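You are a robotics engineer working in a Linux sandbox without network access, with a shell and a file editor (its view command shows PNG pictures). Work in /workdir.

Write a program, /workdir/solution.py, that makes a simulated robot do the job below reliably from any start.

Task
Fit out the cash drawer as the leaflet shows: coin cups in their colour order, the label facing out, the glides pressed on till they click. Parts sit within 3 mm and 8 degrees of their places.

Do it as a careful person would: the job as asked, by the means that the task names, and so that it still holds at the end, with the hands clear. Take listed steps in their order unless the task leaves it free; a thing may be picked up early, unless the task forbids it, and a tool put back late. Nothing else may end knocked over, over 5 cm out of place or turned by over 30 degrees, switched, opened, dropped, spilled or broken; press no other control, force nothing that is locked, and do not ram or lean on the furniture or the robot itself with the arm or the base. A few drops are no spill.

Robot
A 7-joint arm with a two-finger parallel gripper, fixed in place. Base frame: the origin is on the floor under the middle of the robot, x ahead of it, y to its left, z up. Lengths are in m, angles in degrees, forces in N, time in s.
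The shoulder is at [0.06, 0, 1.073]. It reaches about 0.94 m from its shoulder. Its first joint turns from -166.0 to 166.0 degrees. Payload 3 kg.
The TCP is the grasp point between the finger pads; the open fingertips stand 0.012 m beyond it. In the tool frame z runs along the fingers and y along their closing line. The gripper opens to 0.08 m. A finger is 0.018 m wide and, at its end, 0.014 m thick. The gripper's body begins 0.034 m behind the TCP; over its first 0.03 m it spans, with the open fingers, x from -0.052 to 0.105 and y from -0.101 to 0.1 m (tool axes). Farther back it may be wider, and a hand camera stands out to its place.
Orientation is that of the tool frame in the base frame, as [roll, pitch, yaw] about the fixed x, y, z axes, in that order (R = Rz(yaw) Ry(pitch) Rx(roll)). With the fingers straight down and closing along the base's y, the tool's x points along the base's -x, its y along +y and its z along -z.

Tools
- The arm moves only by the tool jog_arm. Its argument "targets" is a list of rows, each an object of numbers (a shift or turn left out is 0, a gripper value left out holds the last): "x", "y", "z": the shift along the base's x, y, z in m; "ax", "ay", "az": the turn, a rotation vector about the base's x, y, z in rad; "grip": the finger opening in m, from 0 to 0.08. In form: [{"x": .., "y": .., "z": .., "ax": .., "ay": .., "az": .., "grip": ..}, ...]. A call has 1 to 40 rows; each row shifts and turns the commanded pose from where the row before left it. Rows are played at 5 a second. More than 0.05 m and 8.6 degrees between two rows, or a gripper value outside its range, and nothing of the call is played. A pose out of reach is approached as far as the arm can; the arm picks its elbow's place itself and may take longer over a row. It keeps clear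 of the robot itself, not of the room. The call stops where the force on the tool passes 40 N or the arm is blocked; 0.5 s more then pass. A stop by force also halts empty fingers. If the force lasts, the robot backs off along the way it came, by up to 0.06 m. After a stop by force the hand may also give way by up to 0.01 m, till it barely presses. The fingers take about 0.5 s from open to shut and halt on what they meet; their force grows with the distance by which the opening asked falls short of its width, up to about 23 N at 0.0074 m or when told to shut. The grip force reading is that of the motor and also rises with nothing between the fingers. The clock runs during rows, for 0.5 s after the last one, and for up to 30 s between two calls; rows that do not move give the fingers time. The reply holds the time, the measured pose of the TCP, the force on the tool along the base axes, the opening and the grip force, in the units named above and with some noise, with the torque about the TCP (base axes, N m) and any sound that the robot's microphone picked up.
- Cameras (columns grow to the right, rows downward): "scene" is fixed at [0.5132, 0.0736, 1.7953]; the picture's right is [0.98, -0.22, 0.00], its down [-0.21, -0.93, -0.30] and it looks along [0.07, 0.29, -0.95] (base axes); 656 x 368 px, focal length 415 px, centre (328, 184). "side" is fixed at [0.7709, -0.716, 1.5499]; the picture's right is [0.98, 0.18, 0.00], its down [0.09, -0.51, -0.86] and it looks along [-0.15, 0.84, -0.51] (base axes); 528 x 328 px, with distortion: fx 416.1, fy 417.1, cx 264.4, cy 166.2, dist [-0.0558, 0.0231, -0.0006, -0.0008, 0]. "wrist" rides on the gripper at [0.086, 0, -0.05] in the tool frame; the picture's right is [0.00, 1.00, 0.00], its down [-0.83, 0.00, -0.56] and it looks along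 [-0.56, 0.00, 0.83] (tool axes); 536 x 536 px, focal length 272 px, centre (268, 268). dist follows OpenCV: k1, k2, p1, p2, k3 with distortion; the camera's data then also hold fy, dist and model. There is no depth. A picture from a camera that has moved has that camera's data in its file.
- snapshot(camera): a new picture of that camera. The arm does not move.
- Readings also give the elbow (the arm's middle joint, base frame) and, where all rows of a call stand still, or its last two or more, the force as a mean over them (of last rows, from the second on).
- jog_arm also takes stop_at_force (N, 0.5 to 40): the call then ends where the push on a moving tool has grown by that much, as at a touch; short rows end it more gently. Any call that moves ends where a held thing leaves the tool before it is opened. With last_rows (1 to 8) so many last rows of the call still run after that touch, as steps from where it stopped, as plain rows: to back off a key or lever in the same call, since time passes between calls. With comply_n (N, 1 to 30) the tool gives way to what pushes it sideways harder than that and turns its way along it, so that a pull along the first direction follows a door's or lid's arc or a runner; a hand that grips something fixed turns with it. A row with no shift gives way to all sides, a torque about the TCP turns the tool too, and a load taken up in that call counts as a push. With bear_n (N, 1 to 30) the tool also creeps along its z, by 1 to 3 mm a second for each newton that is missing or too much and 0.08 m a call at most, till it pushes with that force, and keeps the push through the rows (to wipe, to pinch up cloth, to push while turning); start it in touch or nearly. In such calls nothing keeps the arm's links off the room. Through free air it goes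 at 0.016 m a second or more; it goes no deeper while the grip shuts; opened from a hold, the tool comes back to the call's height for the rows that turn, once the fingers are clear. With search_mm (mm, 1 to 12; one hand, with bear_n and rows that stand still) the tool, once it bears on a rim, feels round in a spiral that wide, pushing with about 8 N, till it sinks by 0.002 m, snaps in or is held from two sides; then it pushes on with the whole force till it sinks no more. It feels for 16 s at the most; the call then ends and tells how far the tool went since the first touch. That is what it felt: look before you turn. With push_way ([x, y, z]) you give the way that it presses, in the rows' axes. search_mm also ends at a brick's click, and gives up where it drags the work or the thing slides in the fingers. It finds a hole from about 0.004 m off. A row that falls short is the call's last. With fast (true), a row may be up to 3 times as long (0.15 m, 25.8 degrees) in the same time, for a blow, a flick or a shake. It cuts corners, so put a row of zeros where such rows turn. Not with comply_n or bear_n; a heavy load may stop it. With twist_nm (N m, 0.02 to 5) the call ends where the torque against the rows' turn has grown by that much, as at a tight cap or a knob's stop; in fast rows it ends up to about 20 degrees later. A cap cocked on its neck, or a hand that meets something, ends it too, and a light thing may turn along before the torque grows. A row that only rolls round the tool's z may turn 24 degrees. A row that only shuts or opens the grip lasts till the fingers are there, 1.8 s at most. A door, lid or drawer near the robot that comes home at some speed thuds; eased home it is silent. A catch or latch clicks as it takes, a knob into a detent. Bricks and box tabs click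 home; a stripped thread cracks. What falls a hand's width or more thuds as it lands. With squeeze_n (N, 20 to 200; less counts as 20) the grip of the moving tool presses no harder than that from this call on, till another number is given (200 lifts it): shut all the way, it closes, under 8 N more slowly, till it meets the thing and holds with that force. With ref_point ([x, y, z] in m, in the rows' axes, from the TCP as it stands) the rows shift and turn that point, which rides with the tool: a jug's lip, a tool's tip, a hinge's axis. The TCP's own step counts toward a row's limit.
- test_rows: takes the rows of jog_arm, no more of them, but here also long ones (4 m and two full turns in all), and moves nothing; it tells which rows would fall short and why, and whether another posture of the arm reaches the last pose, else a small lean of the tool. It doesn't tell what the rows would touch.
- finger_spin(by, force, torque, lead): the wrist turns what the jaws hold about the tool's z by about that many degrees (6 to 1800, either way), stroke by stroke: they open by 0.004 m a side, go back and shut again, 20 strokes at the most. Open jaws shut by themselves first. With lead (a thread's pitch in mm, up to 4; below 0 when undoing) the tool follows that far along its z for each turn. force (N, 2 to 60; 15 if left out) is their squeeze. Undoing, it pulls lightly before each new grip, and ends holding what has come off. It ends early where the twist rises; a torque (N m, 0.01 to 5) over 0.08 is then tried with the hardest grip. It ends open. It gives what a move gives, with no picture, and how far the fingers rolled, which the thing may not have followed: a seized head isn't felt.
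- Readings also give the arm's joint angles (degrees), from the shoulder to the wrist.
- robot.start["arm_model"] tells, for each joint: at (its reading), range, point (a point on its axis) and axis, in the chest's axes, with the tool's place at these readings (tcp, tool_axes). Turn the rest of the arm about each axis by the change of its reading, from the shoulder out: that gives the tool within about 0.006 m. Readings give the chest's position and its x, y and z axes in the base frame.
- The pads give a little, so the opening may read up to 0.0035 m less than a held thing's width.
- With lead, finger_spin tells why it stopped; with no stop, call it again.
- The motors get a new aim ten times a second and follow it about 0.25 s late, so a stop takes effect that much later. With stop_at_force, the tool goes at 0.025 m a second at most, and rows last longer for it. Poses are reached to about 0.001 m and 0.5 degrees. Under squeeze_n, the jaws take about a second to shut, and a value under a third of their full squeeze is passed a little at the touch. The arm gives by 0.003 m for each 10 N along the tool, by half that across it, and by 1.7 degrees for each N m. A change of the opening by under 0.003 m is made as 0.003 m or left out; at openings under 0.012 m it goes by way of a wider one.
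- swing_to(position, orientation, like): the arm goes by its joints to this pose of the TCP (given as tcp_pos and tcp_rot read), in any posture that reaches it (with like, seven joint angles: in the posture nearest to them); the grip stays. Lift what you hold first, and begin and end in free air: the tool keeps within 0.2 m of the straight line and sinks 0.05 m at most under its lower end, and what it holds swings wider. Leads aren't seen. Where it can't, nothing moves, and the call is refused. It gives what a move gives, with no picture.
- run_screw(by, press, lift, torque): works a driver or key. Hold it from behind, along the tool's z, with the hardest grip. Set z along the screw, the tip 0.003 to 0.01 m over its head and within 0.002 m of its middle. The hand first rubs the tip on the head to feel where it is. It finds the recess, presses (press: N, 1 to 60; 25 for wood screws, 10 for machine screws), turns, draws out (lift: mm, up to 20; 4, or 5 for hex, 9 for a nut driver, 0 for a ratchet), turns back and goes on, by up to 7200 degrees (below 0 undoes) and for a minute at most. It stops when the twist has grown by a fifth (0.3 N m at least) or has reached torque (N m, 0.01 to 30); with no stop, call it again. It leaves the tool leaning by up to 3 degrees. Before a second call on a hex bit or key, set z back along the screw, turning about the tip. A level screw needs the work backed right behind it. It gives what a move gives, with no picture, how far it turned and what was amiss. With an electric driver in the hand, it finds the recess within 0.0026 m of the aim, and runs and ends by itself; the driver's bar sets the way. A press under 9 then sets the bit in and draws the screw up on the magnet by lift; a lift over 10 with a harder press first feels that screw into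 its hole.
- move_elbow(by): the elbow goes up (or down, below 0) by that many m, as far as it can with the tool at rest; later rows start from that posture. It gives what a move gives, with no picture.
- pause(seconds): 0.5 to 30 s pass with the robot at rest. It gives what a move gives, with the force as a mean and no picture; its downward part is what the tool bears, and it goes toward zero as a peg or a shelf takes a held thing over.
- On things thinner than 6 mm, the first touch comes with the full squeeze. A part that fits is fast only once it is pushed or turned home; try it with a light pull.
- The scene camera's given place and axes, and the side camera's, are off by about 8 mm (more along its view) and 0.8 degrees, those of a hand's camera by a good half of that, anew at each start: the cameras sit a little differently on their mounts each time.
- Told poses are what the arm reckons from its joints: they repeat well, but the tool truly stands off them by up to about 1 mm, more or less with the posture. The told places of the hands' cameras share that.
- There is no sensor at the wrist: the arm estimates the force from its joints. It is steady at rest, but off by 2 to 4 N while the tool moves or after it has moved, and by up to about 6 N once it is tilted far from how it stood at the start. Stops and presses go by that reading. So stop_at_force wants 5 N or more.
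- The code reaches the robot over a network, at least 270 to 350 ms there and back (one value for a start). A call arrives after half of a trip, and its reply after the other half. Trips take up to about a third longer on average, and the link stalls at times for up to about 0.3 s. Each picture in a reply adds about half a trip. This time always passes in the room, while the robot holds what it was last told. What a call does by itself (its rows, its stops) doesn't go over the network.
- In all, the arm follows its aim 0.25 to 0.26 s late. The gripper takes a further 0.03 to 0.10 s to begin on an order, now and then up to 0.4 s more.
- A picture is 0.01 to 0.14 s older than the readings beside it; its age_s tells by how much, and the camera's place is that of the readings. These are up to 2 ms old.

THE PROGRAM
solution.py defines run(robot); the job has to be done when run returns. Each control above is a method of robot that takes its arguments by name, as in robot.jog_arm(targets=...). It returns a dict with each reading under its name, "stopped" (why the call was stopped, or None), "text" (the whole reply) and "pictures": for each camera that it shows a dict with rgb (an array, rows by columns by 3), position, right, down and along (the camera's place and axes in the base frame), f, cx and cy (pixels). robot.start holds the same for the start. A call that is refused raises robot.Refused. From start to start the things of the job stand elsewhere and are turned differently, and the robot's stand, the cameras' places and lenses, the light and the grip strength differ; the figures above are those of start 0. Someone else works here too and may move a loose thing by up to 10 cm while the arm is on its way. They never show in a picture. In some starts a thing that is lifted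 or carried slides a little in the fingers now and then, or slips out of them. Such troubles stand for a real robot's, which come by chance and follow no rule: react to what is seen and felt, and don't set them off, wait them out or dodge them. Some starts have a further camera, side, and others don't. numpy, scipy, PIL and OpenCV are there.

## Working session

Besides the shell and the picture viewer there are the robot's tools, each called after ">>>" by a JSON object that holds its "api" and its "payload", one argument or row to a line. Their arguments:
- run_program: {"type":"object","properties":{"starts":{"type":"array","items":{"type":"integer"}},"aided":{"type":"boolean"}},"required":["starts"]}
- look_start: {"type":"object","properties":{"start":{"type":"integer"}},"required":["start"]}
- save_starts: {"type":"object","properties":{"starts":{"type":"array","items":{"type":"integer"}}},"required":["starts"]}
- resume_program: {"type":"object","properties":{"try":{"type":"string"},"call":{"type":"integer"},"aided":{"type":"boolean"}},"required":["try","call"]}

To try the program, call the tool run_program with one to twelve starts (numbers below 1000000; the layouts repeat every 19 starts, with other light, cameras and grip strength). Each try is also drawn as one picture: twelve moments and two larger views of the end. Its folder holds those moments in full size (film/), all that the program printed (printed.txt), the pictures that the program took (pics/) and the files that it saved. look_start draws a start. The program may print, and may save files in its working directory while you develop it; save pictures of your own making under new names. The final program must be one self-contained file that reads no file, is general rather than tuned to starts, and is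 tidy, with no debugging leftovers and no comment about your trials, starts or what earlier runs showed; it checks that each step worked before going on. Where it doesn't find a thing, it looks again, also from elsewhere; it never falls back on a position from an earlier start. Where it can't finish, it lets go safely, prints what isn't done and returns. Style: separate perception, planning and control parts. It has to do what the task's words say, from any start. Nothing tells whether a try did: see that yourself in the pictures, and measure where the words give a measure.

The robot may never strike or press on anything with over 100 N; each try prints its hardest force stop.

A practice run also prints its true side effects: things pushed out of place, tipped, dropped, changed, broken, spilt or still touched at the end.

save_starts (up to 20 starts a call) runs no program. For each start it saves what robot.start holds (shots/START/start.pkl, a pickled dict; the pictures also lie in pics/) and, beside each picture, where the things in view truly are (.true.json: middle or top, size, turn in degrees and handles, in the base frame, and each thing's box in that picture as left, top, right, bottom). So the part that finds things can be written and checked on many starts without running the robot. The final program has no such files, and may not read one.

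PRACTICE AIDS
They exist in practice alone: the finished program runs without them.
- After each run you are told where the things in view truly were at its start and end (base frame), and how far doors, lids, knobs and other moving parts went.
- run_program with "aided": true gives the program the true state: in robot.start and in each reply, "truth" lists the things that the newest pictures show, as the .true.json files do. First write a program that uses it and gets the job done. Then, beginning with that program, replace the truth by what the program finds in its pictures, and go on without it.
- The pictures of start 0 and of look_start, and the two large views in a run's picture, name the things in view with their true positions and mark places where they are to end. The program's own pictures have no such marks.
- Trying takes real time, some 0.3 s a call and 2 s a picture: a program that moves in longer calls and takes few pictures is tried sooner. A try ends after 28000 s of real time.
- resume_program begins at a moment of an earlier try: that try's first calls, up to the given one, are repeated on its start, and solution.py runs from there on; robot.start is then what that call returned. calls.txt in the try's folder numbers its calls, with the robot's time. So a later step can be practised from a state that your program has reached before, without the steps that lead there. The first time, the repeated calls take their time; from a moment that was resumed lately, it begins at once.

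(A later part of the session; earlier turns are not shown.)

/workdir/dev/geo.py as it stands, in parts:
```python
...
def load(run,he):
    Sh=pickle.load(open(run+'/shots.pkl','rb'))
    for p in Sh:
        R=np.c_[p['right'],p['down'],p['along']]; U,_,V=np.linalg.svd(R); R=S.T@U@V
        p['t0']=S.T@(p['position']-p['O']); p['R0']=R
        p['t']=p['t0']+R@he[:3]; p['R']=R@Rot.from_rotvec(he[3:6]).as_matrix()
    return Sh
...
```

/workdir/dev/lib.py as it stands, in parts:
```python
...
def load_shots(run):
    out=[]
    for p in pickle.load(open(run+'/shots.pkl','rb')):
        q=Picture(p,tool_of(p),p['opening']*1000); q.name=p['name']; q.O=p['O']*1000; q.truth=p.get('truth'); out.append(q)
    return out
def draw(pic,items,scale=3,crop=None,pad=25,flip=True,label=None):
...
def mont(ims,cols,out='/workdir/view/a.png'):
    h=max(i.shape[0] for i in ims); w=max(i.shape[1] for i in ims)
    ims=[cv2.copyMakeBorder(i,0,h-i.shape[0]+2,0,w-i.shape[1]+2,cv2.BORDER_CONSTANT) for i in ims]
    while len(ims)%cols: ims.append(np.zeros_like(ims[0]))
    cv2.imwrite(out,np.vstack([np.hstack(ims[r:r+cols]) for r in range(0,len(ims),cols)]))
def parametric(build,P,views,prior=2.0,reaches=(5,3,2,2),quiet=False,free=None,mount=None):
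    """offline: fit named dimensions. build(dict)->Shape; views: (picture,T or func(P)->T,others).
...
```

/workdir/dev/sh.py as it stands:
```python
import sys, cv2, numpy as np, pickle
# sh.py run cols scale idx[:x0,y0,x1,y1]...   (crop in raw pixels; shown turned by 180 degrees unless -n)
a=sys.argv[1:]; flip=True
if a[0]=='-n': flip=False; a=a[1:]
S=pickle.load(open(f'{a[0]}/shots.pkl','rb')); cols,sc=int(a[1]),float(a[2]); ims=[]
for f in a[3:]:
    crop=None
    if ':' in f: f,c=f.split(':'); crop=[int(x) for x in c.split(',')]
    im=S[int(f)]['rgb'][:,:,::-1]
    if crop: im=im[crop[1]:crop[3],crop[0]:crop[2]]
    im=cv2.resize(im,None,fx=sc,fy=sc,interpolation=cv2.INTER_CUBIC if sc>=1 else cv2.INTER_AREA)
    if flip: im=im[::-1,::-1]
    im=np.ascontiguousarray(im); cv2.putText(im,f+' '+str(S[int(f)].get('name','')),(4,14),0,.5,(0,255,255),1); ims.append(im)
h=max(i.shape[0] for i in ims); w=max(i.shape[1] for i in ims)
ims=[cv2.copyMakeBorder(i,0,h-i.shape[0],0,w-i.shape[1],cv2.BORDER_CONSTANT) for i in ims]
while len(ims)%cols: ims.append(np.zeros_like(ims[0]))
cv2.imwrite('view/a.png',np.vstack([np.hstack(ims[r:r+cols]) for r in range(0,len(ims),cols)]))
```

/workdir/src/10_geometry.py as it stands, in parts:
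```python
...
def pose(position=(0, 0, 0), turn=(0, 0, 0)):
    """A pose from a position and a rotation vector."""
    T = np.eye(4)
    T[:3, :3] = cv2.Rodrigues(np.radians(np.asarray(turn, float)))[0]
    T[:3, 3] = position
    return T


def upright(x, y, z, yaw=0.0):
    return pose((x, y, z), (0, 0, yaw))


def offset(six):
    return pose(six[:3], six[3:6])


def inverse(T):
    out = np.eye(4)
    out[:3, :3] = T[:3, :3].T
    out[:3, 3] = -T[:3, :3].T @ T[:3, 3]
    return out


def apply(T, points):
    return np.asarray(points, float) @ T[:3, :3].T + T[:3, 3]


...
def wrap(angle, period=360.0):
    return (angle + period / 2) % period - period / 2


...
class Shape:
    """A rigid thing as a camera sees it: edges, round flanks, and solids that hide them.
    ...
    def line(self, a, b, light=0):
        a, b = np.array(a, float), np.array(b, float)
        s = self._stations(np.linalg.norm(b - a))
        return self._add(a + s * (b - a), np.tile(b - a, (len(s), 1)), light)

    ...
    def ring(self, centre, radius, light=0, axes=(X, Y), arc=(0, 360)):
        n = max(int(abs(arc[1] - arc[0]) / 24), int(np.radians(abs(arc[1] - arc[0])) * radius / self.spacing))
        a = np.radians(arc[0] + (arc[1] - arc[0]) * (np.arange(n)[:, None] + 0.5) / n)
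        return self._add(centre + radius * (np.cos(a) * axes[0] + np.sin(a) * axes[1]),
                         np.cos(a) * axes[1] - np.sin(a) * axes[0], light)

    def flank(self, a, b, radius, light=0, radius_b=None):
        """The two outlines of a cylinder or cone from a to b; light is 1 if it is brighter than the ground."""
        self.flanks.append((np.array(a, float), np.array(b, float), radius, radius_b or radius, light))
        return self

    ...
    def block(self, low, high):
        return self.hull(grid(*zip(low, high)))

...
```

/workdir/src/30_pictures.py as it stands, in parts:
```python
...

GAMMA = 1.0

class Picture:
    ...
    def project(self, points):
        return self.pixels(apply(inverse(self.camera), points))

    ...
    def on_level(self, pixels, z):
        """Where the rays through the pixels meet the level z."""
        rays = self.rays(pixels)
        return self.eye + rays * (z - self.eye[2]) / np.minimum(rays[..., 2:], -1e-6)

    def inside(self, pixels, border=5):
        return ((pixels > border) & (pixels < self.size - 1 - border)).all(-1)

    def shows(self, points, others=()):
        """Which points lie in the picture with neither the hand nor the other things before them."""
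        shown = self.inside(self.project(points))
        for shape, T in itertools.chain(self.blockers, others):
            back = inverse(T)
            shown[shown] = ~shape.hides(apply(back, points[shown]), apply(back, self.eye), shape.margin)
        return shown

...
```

View /workdir/start0/pics/000_scene.png

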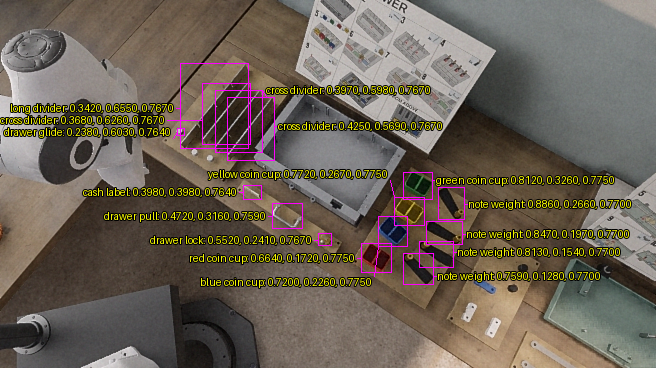

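```bash
cd /workdir && python dev/sh.py runs/004_start0 3 1.0 0 3 29 31 33 38 && cat shots/0/pics/*scene.true.json | head -c 3000; ls shots/0 shots/0/pics
```

```text
{"time_s": 0.0, "things": [{"name": "long divider", "centre": [0.342, 0.655, 0.767], "size": [0.284, 0.002, 0.044], "yaw": 45.0, "tilt": 0, "foot_top_z": [0.745, 0.789], "box": [180, 63, 248, 148]}, {"name": "cross divider", "centre": [0.425, 0.569, 0.767], "size": [0.198, 0.002, 0.044], "yaw": 45.0, "tilt": 0, "foot_top_z": [0.745, 0.789], "box": [227, 97, 274, 160]}, {"name": "cross divider", "centre": [0.397, 0.598, 0.767], "size": [0.198, 0.002, 0.044], "yaw": 45.0, "tilt": 0, "foot_top_z": [0.745, 0.789], "box": [215, 90, 262, 152]}, {"name": "cross divider", "centre": [0.368, 0.626, 0.767], "size": [0.198, 0.002, 0.044], "yaw": 45.0, "tilt": 0, "foot_top_z": [0.745, 0.789], "box": [202, 83, 250, 144]}, {"name": "yellow coin cup", "centre": [0.772, 0.267, 0.775], "size": [0.06, 0.044, 0.046], "yaw": -48.0, "tilt": 0, "foot_top_z": [0.752, 0.798], "box": [394, 197, 424, 225]}, {"name": "note weight", "centre": [0.759, 0.128, 0.77], "size": [0.028, 0.087, 0.037], "yaw": 31.0, "tilt": 0, "foot_top_z": [0.752, 0.789], "box": [403, 253, 433, 284]}, {"name": "red coin cup", "centre": [0.664, 0.172, 0.775], "size": [0.06, 0.044, 0.046], "yaw": -45.0, "tilt": 0, "foot_top_z": [0.752, 0.798], "box": [361, 243, 391, 272]}, {"name": "note weight", "centre": [0.813, 0.154, 0.77], "size": [0.028, 0.087, 0.037], "yaw": 46.0, "tilt": 0, "foot_top_z": [0.752, 0.789], "box": [419, 241, 453, 267]}, {"name": "green coin cup", "centre": [0.812, 0.326, 0.775], "size": [0.06, 0.044, 0.046], "yaw": -44.0, "tilt": 0, "foot_top_z": [0.752, 0.798], "box": [403, 172, 432, 199]}, {"name": "note weight", "centre": [0.847, 0.197,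 0.77], "size": [0.028, 0.087, 0.037], "yaw": -133.0, "tilt": 0, "foot_top_z": [0.752, 0.789], "box": [426, 221, 462, 244]}, {"name": "blue coin cup", "centre": [0.72, 0.226, 0.775], "size": [0.06, 0.044, 0.046], "yaw": -55.0, "tilt": 0, "foot_top_z": [0.752, 0.798], "box": [378, 216, 407, 246]}, {"name": "note weight", "centre": [0.886, 0.266, 0.77], "size": [0.028, 0.087, 0.037], "yaw": -166.0, "tilt": 0, "foot_top_z": [0.752, 0.789], "box": [438, 187, 464, 219]}, {"name": "drawer lock", "centre": [0.552, 0.241, 0.767], "size": [0.03, 0.02, 0.044], "yaw": -45.0, "tilt": 0, "foot_top_z": [0.745, 0.789], "box": [318, 233, 331, 245]}, {"name": "drawer pull", "centre": [0.472, 0.316, 0.759], "size": [0.076, 0.038, 0.029], "yaw": -45.0, "tilt": 3, "foot_top_z": [0.744, 0.774], "box": [272, 203, 302, 228]}, {"name": "cash label", "centre": [0.398, 0.398, 0.764], "size": [0.05, 0.002, 0.038], "yaw": -45.0, "tilt": 0, "foot_top_z": [0.745, 0.783], "box": [243, 185, 261, 199]}, {"name": "drawer glide", "centre": [0.238, 0.603, 0.764], "size": [0.016, 0.016, 0.012], "yaw": -8.0, "tilt": 0, "foot_top_z": [0.758, 0.77], "box": [177, 128, 184, 135]}]}shots/0:
pics
start.pkl

shots/0/pics:
000_scene.json
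000_scene.png
000_scene.true.json
000_side.json
000_side.png
000_side.true.json
000_wrist.json
000_wrist.png
000_wrist.true.json
```

View /workdir/view/a.png

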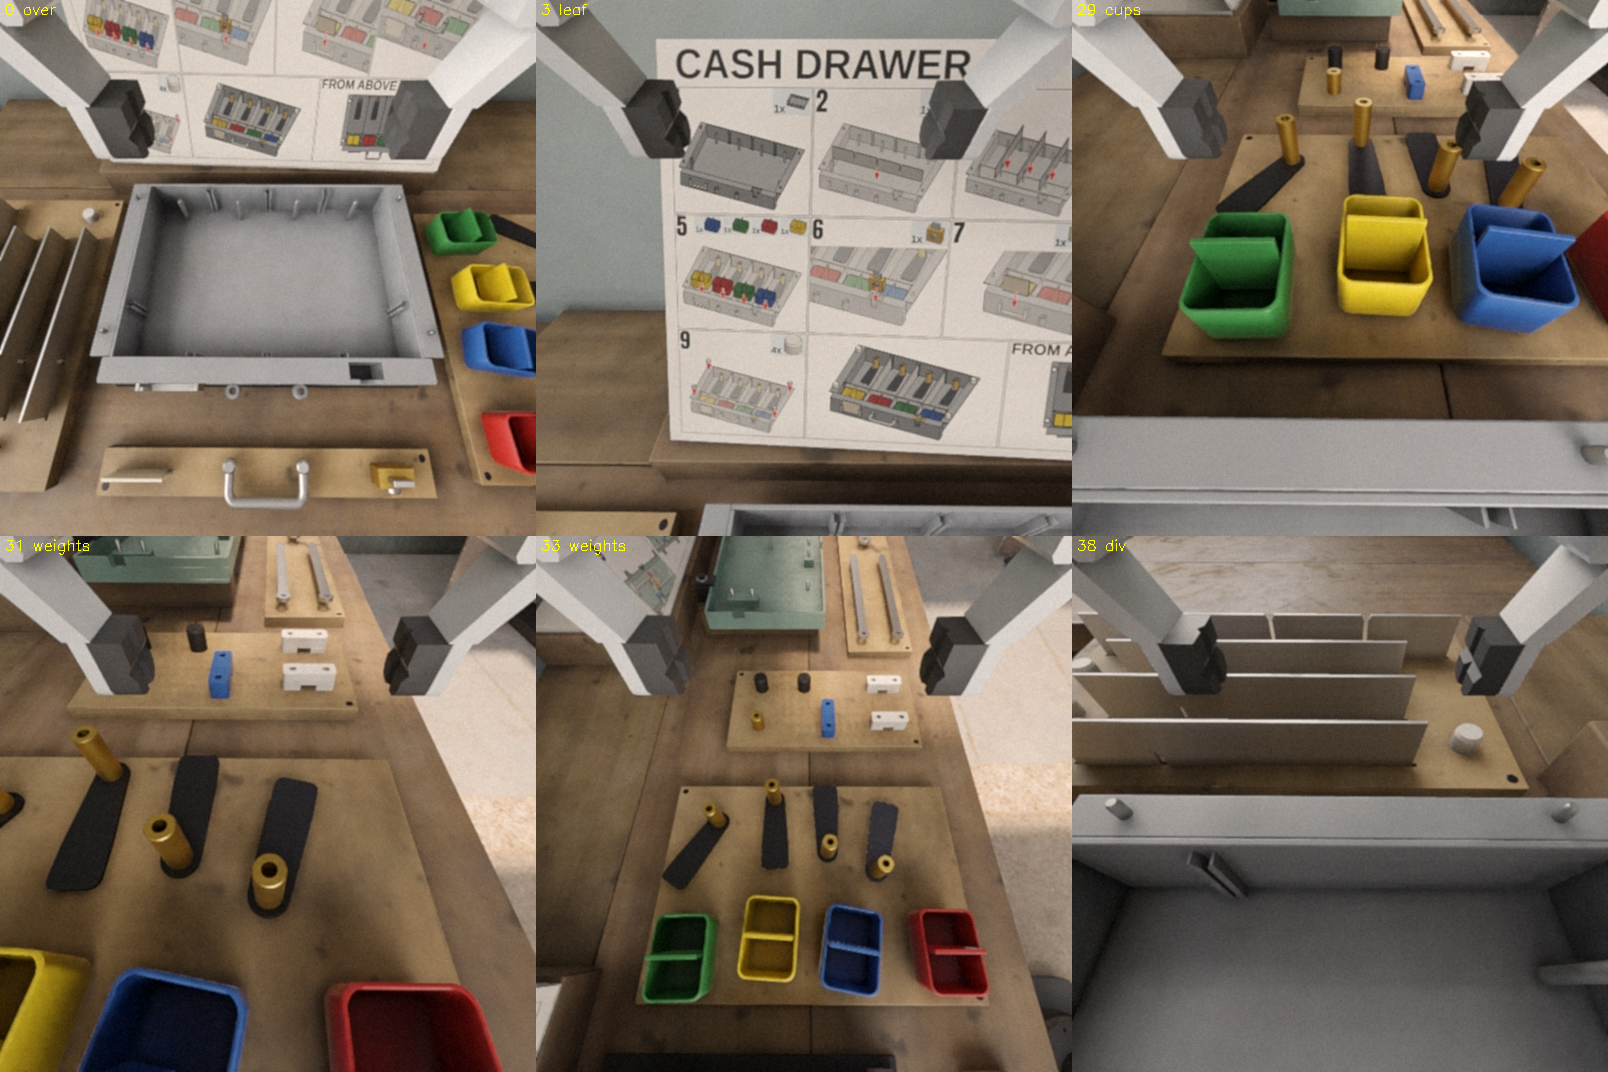

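```bash
cd /workdir && python - <<'E'
s=open('src/30_pictures.py').read().replace('GAMMA = 1.0','GAMMA = 2.2')
open('src/30_pictures.py','w').write(s)
E
python dev/sh.py runs/004_start0 3 1.0 30 32 39 40 41 42
```

```text
(no output)
```

View /workdir/view/a.png

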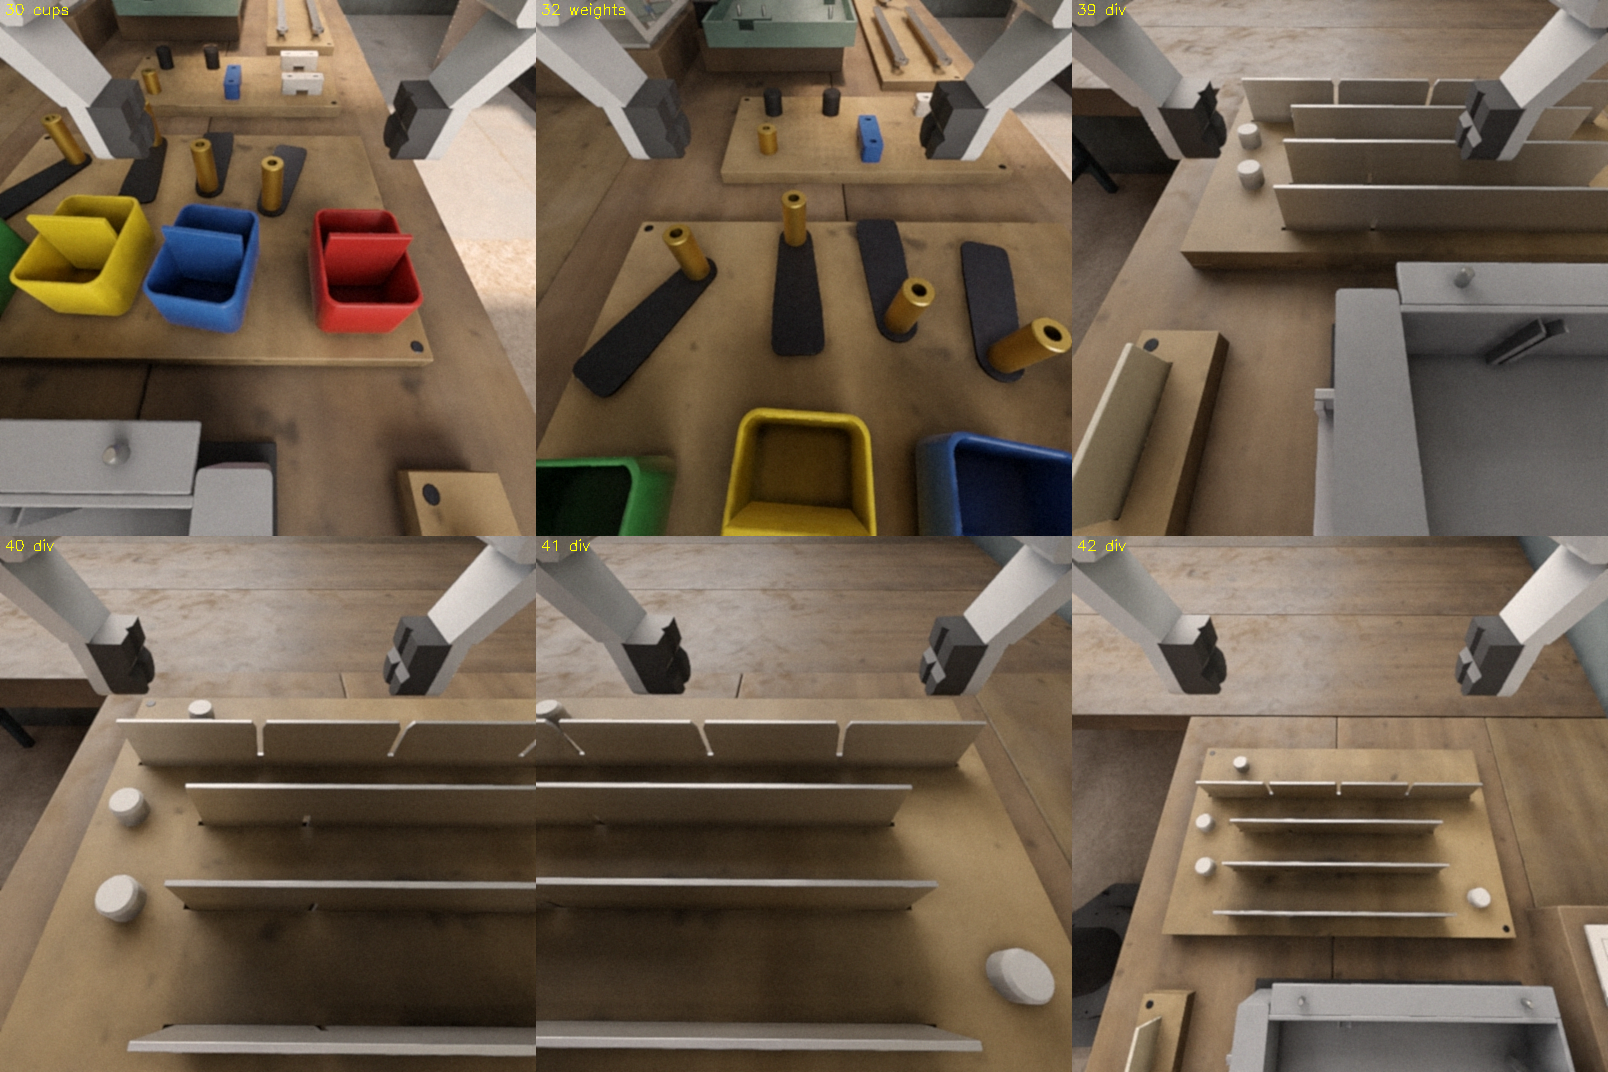

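```bash
cd /workdir && cat > dev/m3.py <<'E'
import lib,sys
from lib import *
Sh=load_shots('runs/004_start0'); M,D,P0,errs=pickle.load(open('dev/md2.2.pkl','rb'))
print({k:round(v,2) for k,v in P0.items()})
for i,p in enumerate(Sh):
    p.err=errs.get(i,np.zeros(6)); p.camera=p.told@M@offset(p.err)
import json
T=json.load(open('shots/0/pics/000_scene.true.json'))['things']
def tp(t): return upright(t['centre'][0]*1000,t['centre'][1]*1000,752,t['yaw'])
for t in T: print(t['name'],(inverse(D)@tp(t))[:2,3],wrap(t['yaw']+45))
def rr(s,a,b,r,z,light,arcs=True):
    s.line((-a+r,-b,z),(a-r,-b,z),light).line((a,-b+r,z),(a,b-r,z),light).line((a-r,b,z),(-a+r,b,z),light).line((-a,b-r,z),(-a,-b+r,z),light)
    for k,(i,j) in enumerate(((1,1),(-1,1),(-1,-1),(1,-1))): s.ring((i*(a-r),j*(b-r),z),r,light,arc=(90*k,90*k+90))
def cup(g):
    s=Shape(2.013)
    rr(s,g.a,g.b,g.r,g.h,0); rr(s,g.ai,g.bi,g.ri,g.h,-1); rr(s,g.a0,g.b0,g.r0,0,0)
    for j in (-1,1):
        s.line((j*g.t,-g.w+1,g.f),(j*g.t,g.w-1,g.f),j).line((0,j*g.w,37),(0,j*g.w,45))
    s.block((-.8,-19,2),(.8,19,45.5))
    for j in (-1,1): s.block((j*28.6,-17,.5),(j*29.2,17,34.5)).block((-25,j*20.6,.5),(25,j*21.2,34.5))
    s.block((-28,-20,.5),(28,20,3))
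    return s
cups=[t for t in T if 'cup' in t['name']]
P=dict(a=30,b=22,r=6,h=35,ai=28,bi=20,ri=4,a0=30,b0=22,r0=6,t=1.2,w=20,f=46)
for k in range(4): P.update({f'x{k}':0,f'y{k}':0,f'w{k}':0})
def pl(t,k): return lambda d: tp(t)@upright(d[f'x{k}'],d[f'y{k}'],0,d[f'w{k}'])
blk=Shape().block((-30,-22,0),(30,22,36)).block((-1,-20,0),(1,20,46))
V=[(Sh[i],pl(t,k),[(blk,tp(o)) for o in cups if o is not t]) for i in (0,29,30,33,32,31) for k,t in enumerate(cups)]
P=parametric(cup,P,V,reaches=(5,4,3,2,2)); sh=cup(type('g',(),P))
ims=[draw(Sh[i],[(sh,pl(t,k)(P)) for k,t in enumerate(cups)],scale=1500) for i in (29,30)]
mont(ims,1)
E
python dev/m3.py
```

```text
{'ox': np.float64(-0.14), 'oy': np.float64(-0.13), 'zfl': np.float64(52.85), 'vf': np.float64(-121.85), 'h': np.float64(99.77), 'vro': np.float64(102.95), 'fl': np.float64(163.96), 'ui': np.float64(143.4), 'fe': np.float64(152.08), 'm0': np.float64(83.31), 'm1': np.float64(96.51), 'pl': np.float64(74.53), 'pr': np.float64(105.36), 'p0': np.float64(-118.21), 'p1': np.float64(-103.35), 'zb': np.float64(3.33), 'su': np.float64(32.01), 'sv': np.float64(-128.2), 'sz': np.float64(37.15), 'sri': np.float64(3.22), 'sro': np.float64(6.68), 'tu': np.float64(155.43), 'tv0': np.float64(-76.81), 'tv1': np.float64(82.75), 'tr': np.float64(2.23), 'n0': np.float64(36.05), 'n1': np.float64(107.99), 'nv': np.float64(84.0), 'nr': np.float64(2.97), 'gi': np.float64(1.3), 'gsu': np.float64(138.02), 'gv': np.float64(-46.75), 'gu': np.float64(72.05), 'gd': np.float64(95.06), 'hu': np.float64(-91.2), 'ho': np.float64(28.66), 'hi': np.float64(23.27), 'hv': np.float64(-125.75), 'hb': np.float64(13.71), 'hb1': np.float64(16.59), 'du': np.float64(-212.12), 'dp': np.float64(39.97), 'dv': np.float64(-54.88), 'dv1': np.float64(-53.02), 'dz': np.float64(48.94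), 'dt': np.float64(1.05), 'lu': np.float64(-110.0), 'lw': np.float64(24.9), 'lv': np.float64(-194.98), 'lz': np.float64(43.03), 'ku': np.float64(110.13), 'kv': np.float64(-194.84), 'kw': np.float64(15.06), 'kd': np.float64(7.06), 'kz': np.float64(35.2), 'tw': np.float64(7.82), 'td': np.float64(1.8), 'kt': np.float64(48.99)}
long divider [-331.18  -52.66] 90.0
cross divider [-211.67  -54.78] 90.0
cross divider [-251.98  -54.07] 90.0
cross divider [-292.28  -54.78] 90.0
yellow coin cup [247.24 -22.96] -3.0
note weight [ 336.33 -130.44] 76.0
red coin cup [ 238.05 -166.5 ] 0.0
note weight [356.13 -73.87] 91.0
green coin cup [233.8   47.05] 1.0
note weight [349.77 -19.42] -88.0
blue coin cup [239.46 -88.72] -10.0
note weight [328.56  56.94] -121.0
drawer lock [ 110.06 -196.91] 0.0
drawer pull [   0.46 -200.44] 0.0
cash label [-109.85 -194.79] 0.0
drawer glide [-367.95 -162.97] 37.0
a=28.87 b=21.92 r=5.28(0.2) h=34.05 ai=28.27 bi=20.27 ri=6.42(0.2) a0=28.61 b0=20.98 r0=5.33(0.4) t=1.66 w=20.06 f=45.38 x0=0.38 y0=-0.55 w0=-0.08 x1=-0.06 y1=-0.27 w1=0.29 x2=-0.20 y2=0.35 w2=0.56(0.2) x3=0.11 y3=-0.48 w3=0.60 | med 0.46
```

View /workdir/view/a.png

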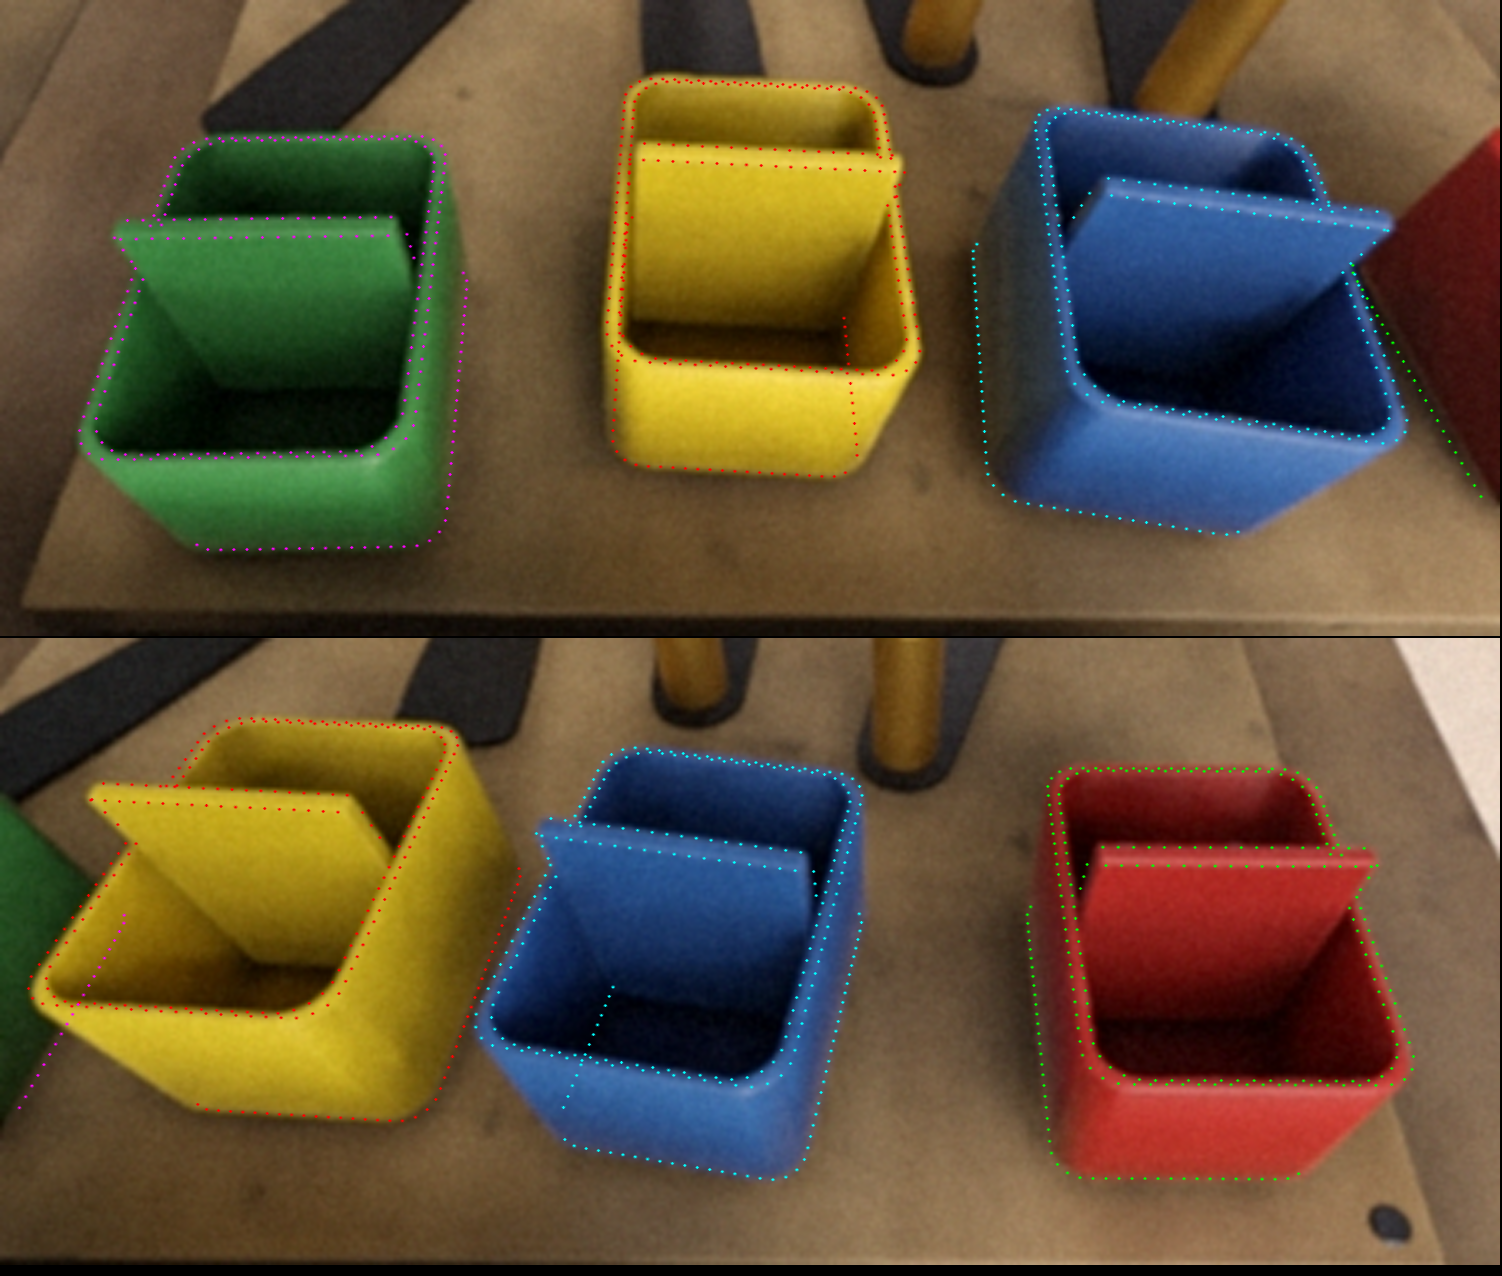

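```bash
cd /workdir && cat > dev/m4.py <<'E'
import lib,sys
from lib import *
Sh=load_shots('runs/004_start0'); M,D,P0,errs=pickle.load(open('dev/md2.2.pkl','rb'))
for i,p in enumerate(Sh):
    p.err=errs.get(i,np.zeros(6)); p.camera=p.told@M@offset(p.err)
def crop(i,p,half,px=390):
    q=Sh[i]; c=q.project(apply(D,[p]))[0]; d=apply(inverse(q.camera),apply(D,[p]))[0,2]; r=int(half*272/d)
    im=cv2.getRectSubPix(q.rgb[:,:,::-1].copy(),(2*r,2*r),tuple(map(float,c)))
    im=cv2.resize(im,(px,px),interpolation=cv2.INTER_CUBIC)[::-1,::-1].copy(); cv2.putText(im,str(i),(3,13),0,.45,(0,255,255),1); return im
def best(p,n):
    out=[]
    for i,q in enumerate(Sh):
        w=apply(D,[p])
        if q.shows(w)[0] and q.inside(q.project(w),25)[0]: out.append((np.linalg.norm(q.eye-w[0]),i))
    return [i for _,i in sorted(out)[:n]]
if __name__=='__main__':
    ims=[]
    for p,h,n in (((0,-202,28),48,4),((-232,75,24),20,2),((-290,-175,24),20,2),((305,-138,32),28,2),((155,-77,57),12,2),((-91,-125,30),38,2),((32,-128,33),14,2)):
        ims+=[crop(i,p,h) for i in best(p,n)]
    mont(ims,4)
E
python dev/m4.py
```

```text
(no output)
```

View /workdir/view/a.png

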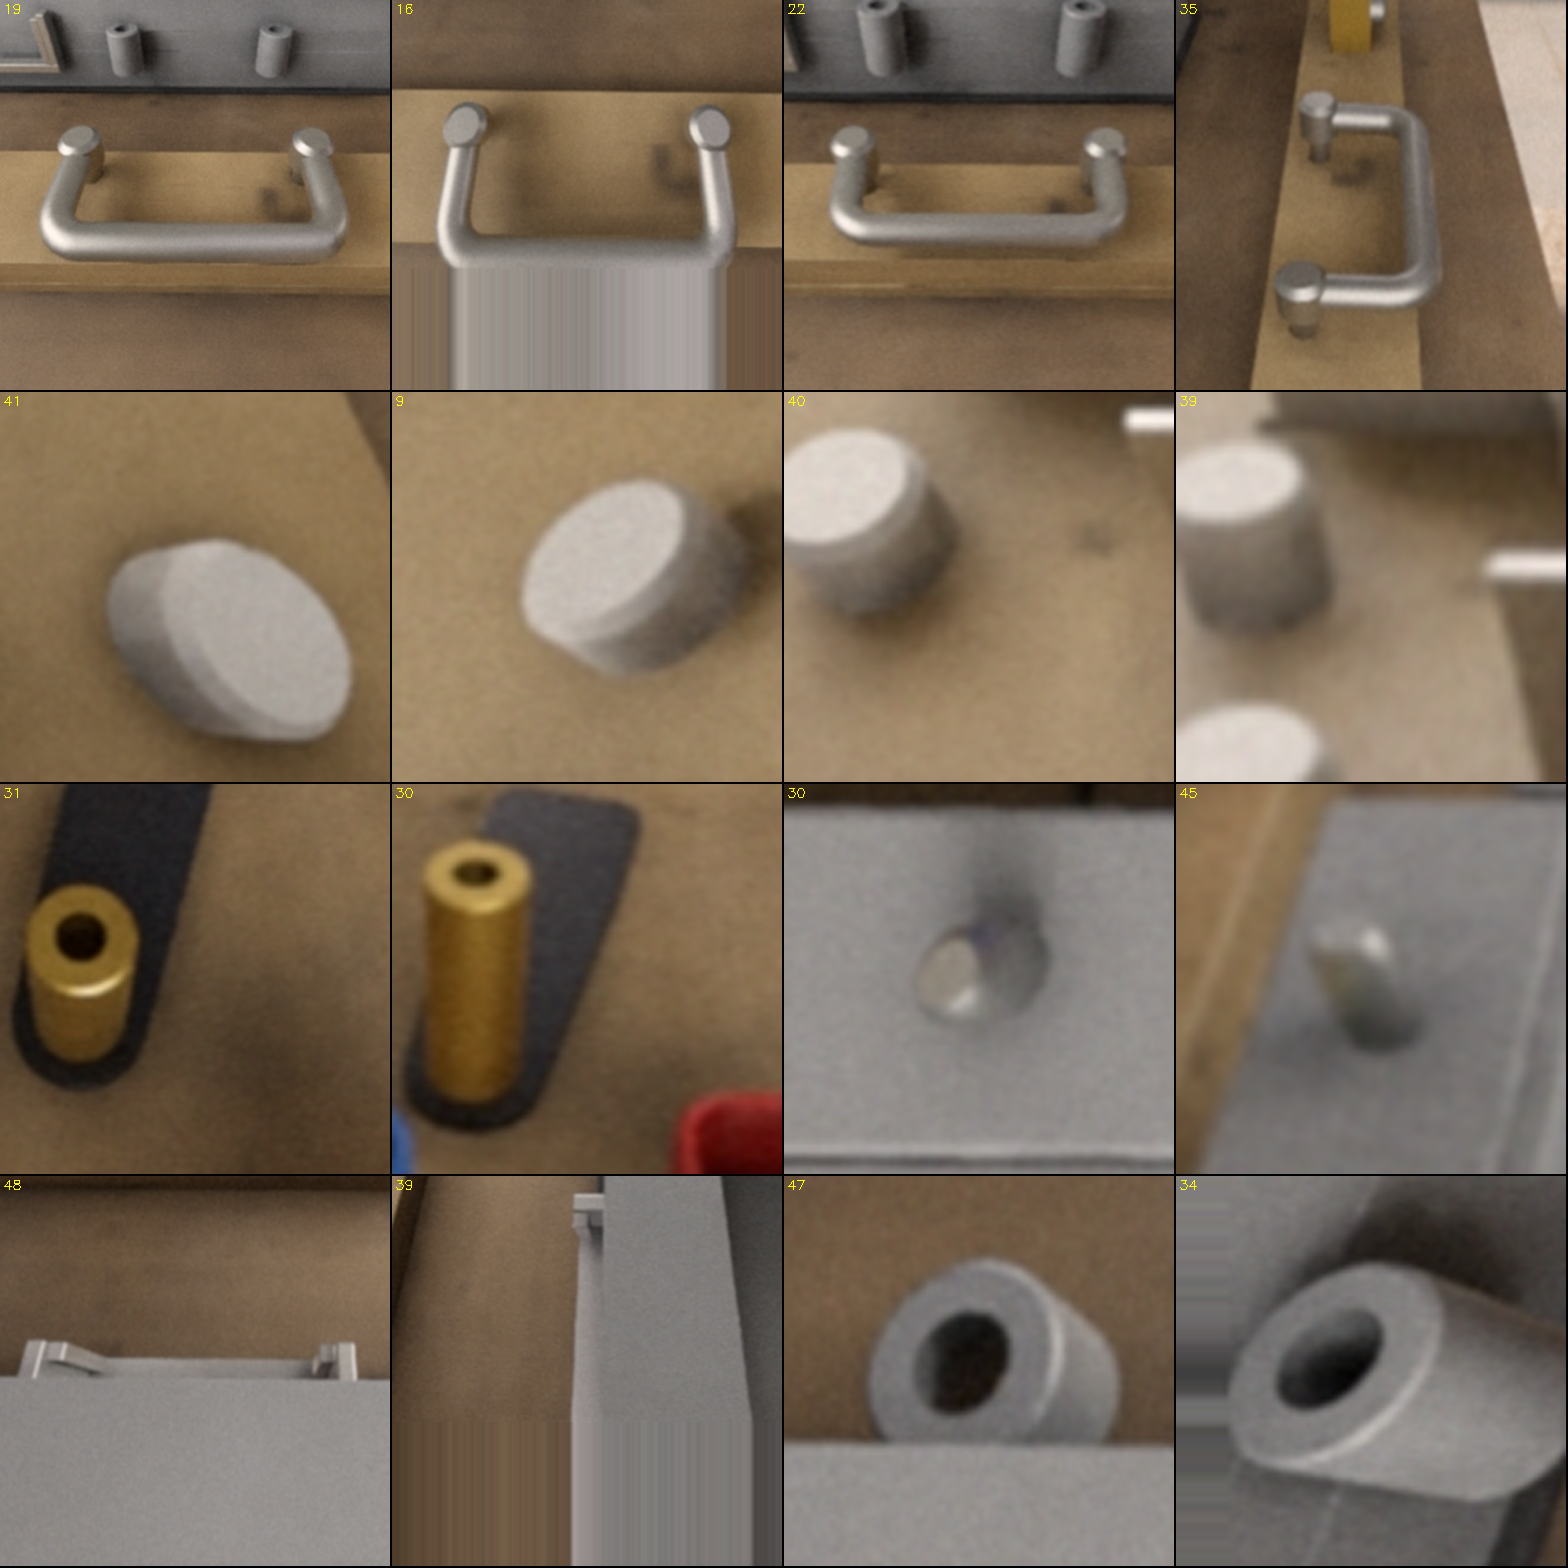

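```bash
cd /workdir && cat > dev/m5.py <<'E'
from m4 import *
import json
T=json.load(open('shots/0/pics/000_scene.true.json'))['things']
def tp(t): return upright(t['centre'][0]*1000,t['centre'][1]*1000,752,t['yaw'])
def weight(g):
    s=Shape(2.013); c=g.c
    s.ring((0,c,g.h),g.ro,0).ring((0,c,g.h),g.ri,-1).flank((0,c,4),(0,c,34),g.r).rod((0,c,1),(0,c,36),5.8)
    s.ring((0,c,g.t),g.rb,-1,arc=(0,180))
    s.line((-g.w+4,g.e,g.t),(g.w-4,g.e,g.t),-1)
    s.line((g.w,g.e+5,g.t),(g.rb,c,g.t),-1).line((-g.rb,c,g.t),(-g.w,g.e+5,g.t),-1)
    return s
ws=[t for t in T if 'weight' in t['name']]
P=dict(c=34.5,h=37,ro=6.5,ri=3.3,r=6.5,t=1.5,rb=9,w=14,e=-43.5)
for k in range(4): P.update({f'x{k}':0,f'y{k}':0,f'w{k}':0})
def pl(t,k): return lambda d: tp(t)@upright(d[f'x{k}'],d[f'y{k}'],0,d[f'w{k}'])
V=[(Sh[i],pl(t,k),()) for i in (29,30,33,32,31) for k,t in enumerate(ws)]
P=parametric(weight,P,V,reaches=(5,4,3,2,2)); sh=weight(type('g',(),P))
ims=[draw(Sh[i],[(sh,pl(t,k)(P)) for k,t in enumerate(ws)],scale=800) for i in (31,32)]
# glides
def glide(g):
    s=Shape(2.013)
    s.ring((0,0,g.h),g.rt,1).flank((0,0,1),(0,0,10),g.r).ring((0,0,g.z0),g.r0,0).rod((0,0,0),(0,0,11),7.8)
    return s
pos=[]
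for i,px in ((41,(536-(1024-536),536-(978-536))),(40,(536-127,536-(801-536))),(40,(536-118,536-(893-536))),(42,(536-(1240-1072),536-(761-536)))):
    p=apply(inverse(D),Sh[i].on_level(np.array(px,float),770)); pos.append(p); print(p)
P=dict(h=12,rt=7,r=8,z0=0,r0=8)
for k in range(4): P.update({f'x{k}':pos[k][0],f'y{k}':pos[k][1]})
def pg(k): return lambda d: D@upright(d[f'x{k}'],d[f'y{k}'],18)
V=[(Sh[i],pg(k),()) for i,k in ((41,0),(9,0),(38,0),(42,0),(0,0),(40,1),(39,1),(42,1),(40,2),(39,2),(42,2),(42,3))]
P=parametric(glide,P,V,reaches=(5,4,3,2,2)); sh=glide(type('g',(),P))
ims+=[draw(Sh[i],[(sh,pg(k)(P)) for k in ks],scale=800,pad=12) for i,ks in ((41,[0]),(40,[1,2]))]
def pull(g):
    s=Shape(2.013)
    for k in (-1,1):
        s.ring((k*g.u,0,g.h),g.rt,0).flank((k*g.u,0,1),(k*g.u,0,8),g.rh).rod((k*32,0,0),(k*32,0,9),5)
        s.flank((k*g.u,-7,g.zb),(k*g.u,-20,g.zb),g.rb).rod((k*32,-4,5),(k*32,-26,5),3.4).flank((k*g.u,0,-7),(k*g.u,0,-1),g.rp)
    s.flank((-24,g.vb,g.zb),(24,g.vb,g.zb),g.rb).rod((-30,-28,5),(30,-28,5),3.3)
    return s
P=dict(u=32,h=10,rt=5,rh=5.5,zb=5,rb=4,vb=-28,rp=3,x=0,y=-187,a=3)
def pp(d): return D@pose((d['x'],d['y'],24.5),(d['a'],0,0))
V=[(Sh[i],pp,()) for i in (0,15,16,17,18,19,20,21,22,23,24,25,26,34,35,46,47,48)]
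P=parametric(pull,P,V,reaches=(6,5,4,3,2,2)); sh=pull(type('g',(),P))
ims+=[draw(Sh[i],[(sh,pp(P))],scale=800,pad=12) for i in (19,35)]
mont(ims,2)
E
cd dev && sed -i "s#'runs/#'/workdir/runs/#;s#'dev/md#'/workdir/dev/md#" m4.py && cd .. && python dev/m5.py
```

```text
c=32.88(0.8) h=36.98 ro=6.71 ri=3.11 r=6.97 t=1.93 rb=11.45 w=15.20 e=-43.51(0.8) x0=0.74 y0=-0.29(0.8) w0=0.28 x1=-0.09 y1=-0.89(0.8) w1=-0.41 x2=0.55 y2=-0.45(0.8) w2=0.66 x3=0.12 y3=0.01(0.8) w3=0.10(0.2) | med 0.39
[-226.93   73.41   30.  ]
[-297.59 -188.19   30.  ]
[-254.22 -178.71   30.  ]
[-370.28 -164.08   30.  ]
h=12.08 rt=6.84 r=8.03 z0=0.19(0.2) r0=7.99 x0=-227.67 y0=76.38 x1=-298.28(0.2) y1=-189.27 x2=-253.84 y2=-179.73 x3=-368.68(0.3) y3=-163.38(0.3) | med 0.18
u=32.00 h=9.25 rt=3.95 rh=5.43 zb=4.25 rb=3.90 vb=-26.08 rp=2.91 x=0.03 y=-187.30 a=2.84(0.3) | med 0.34
```

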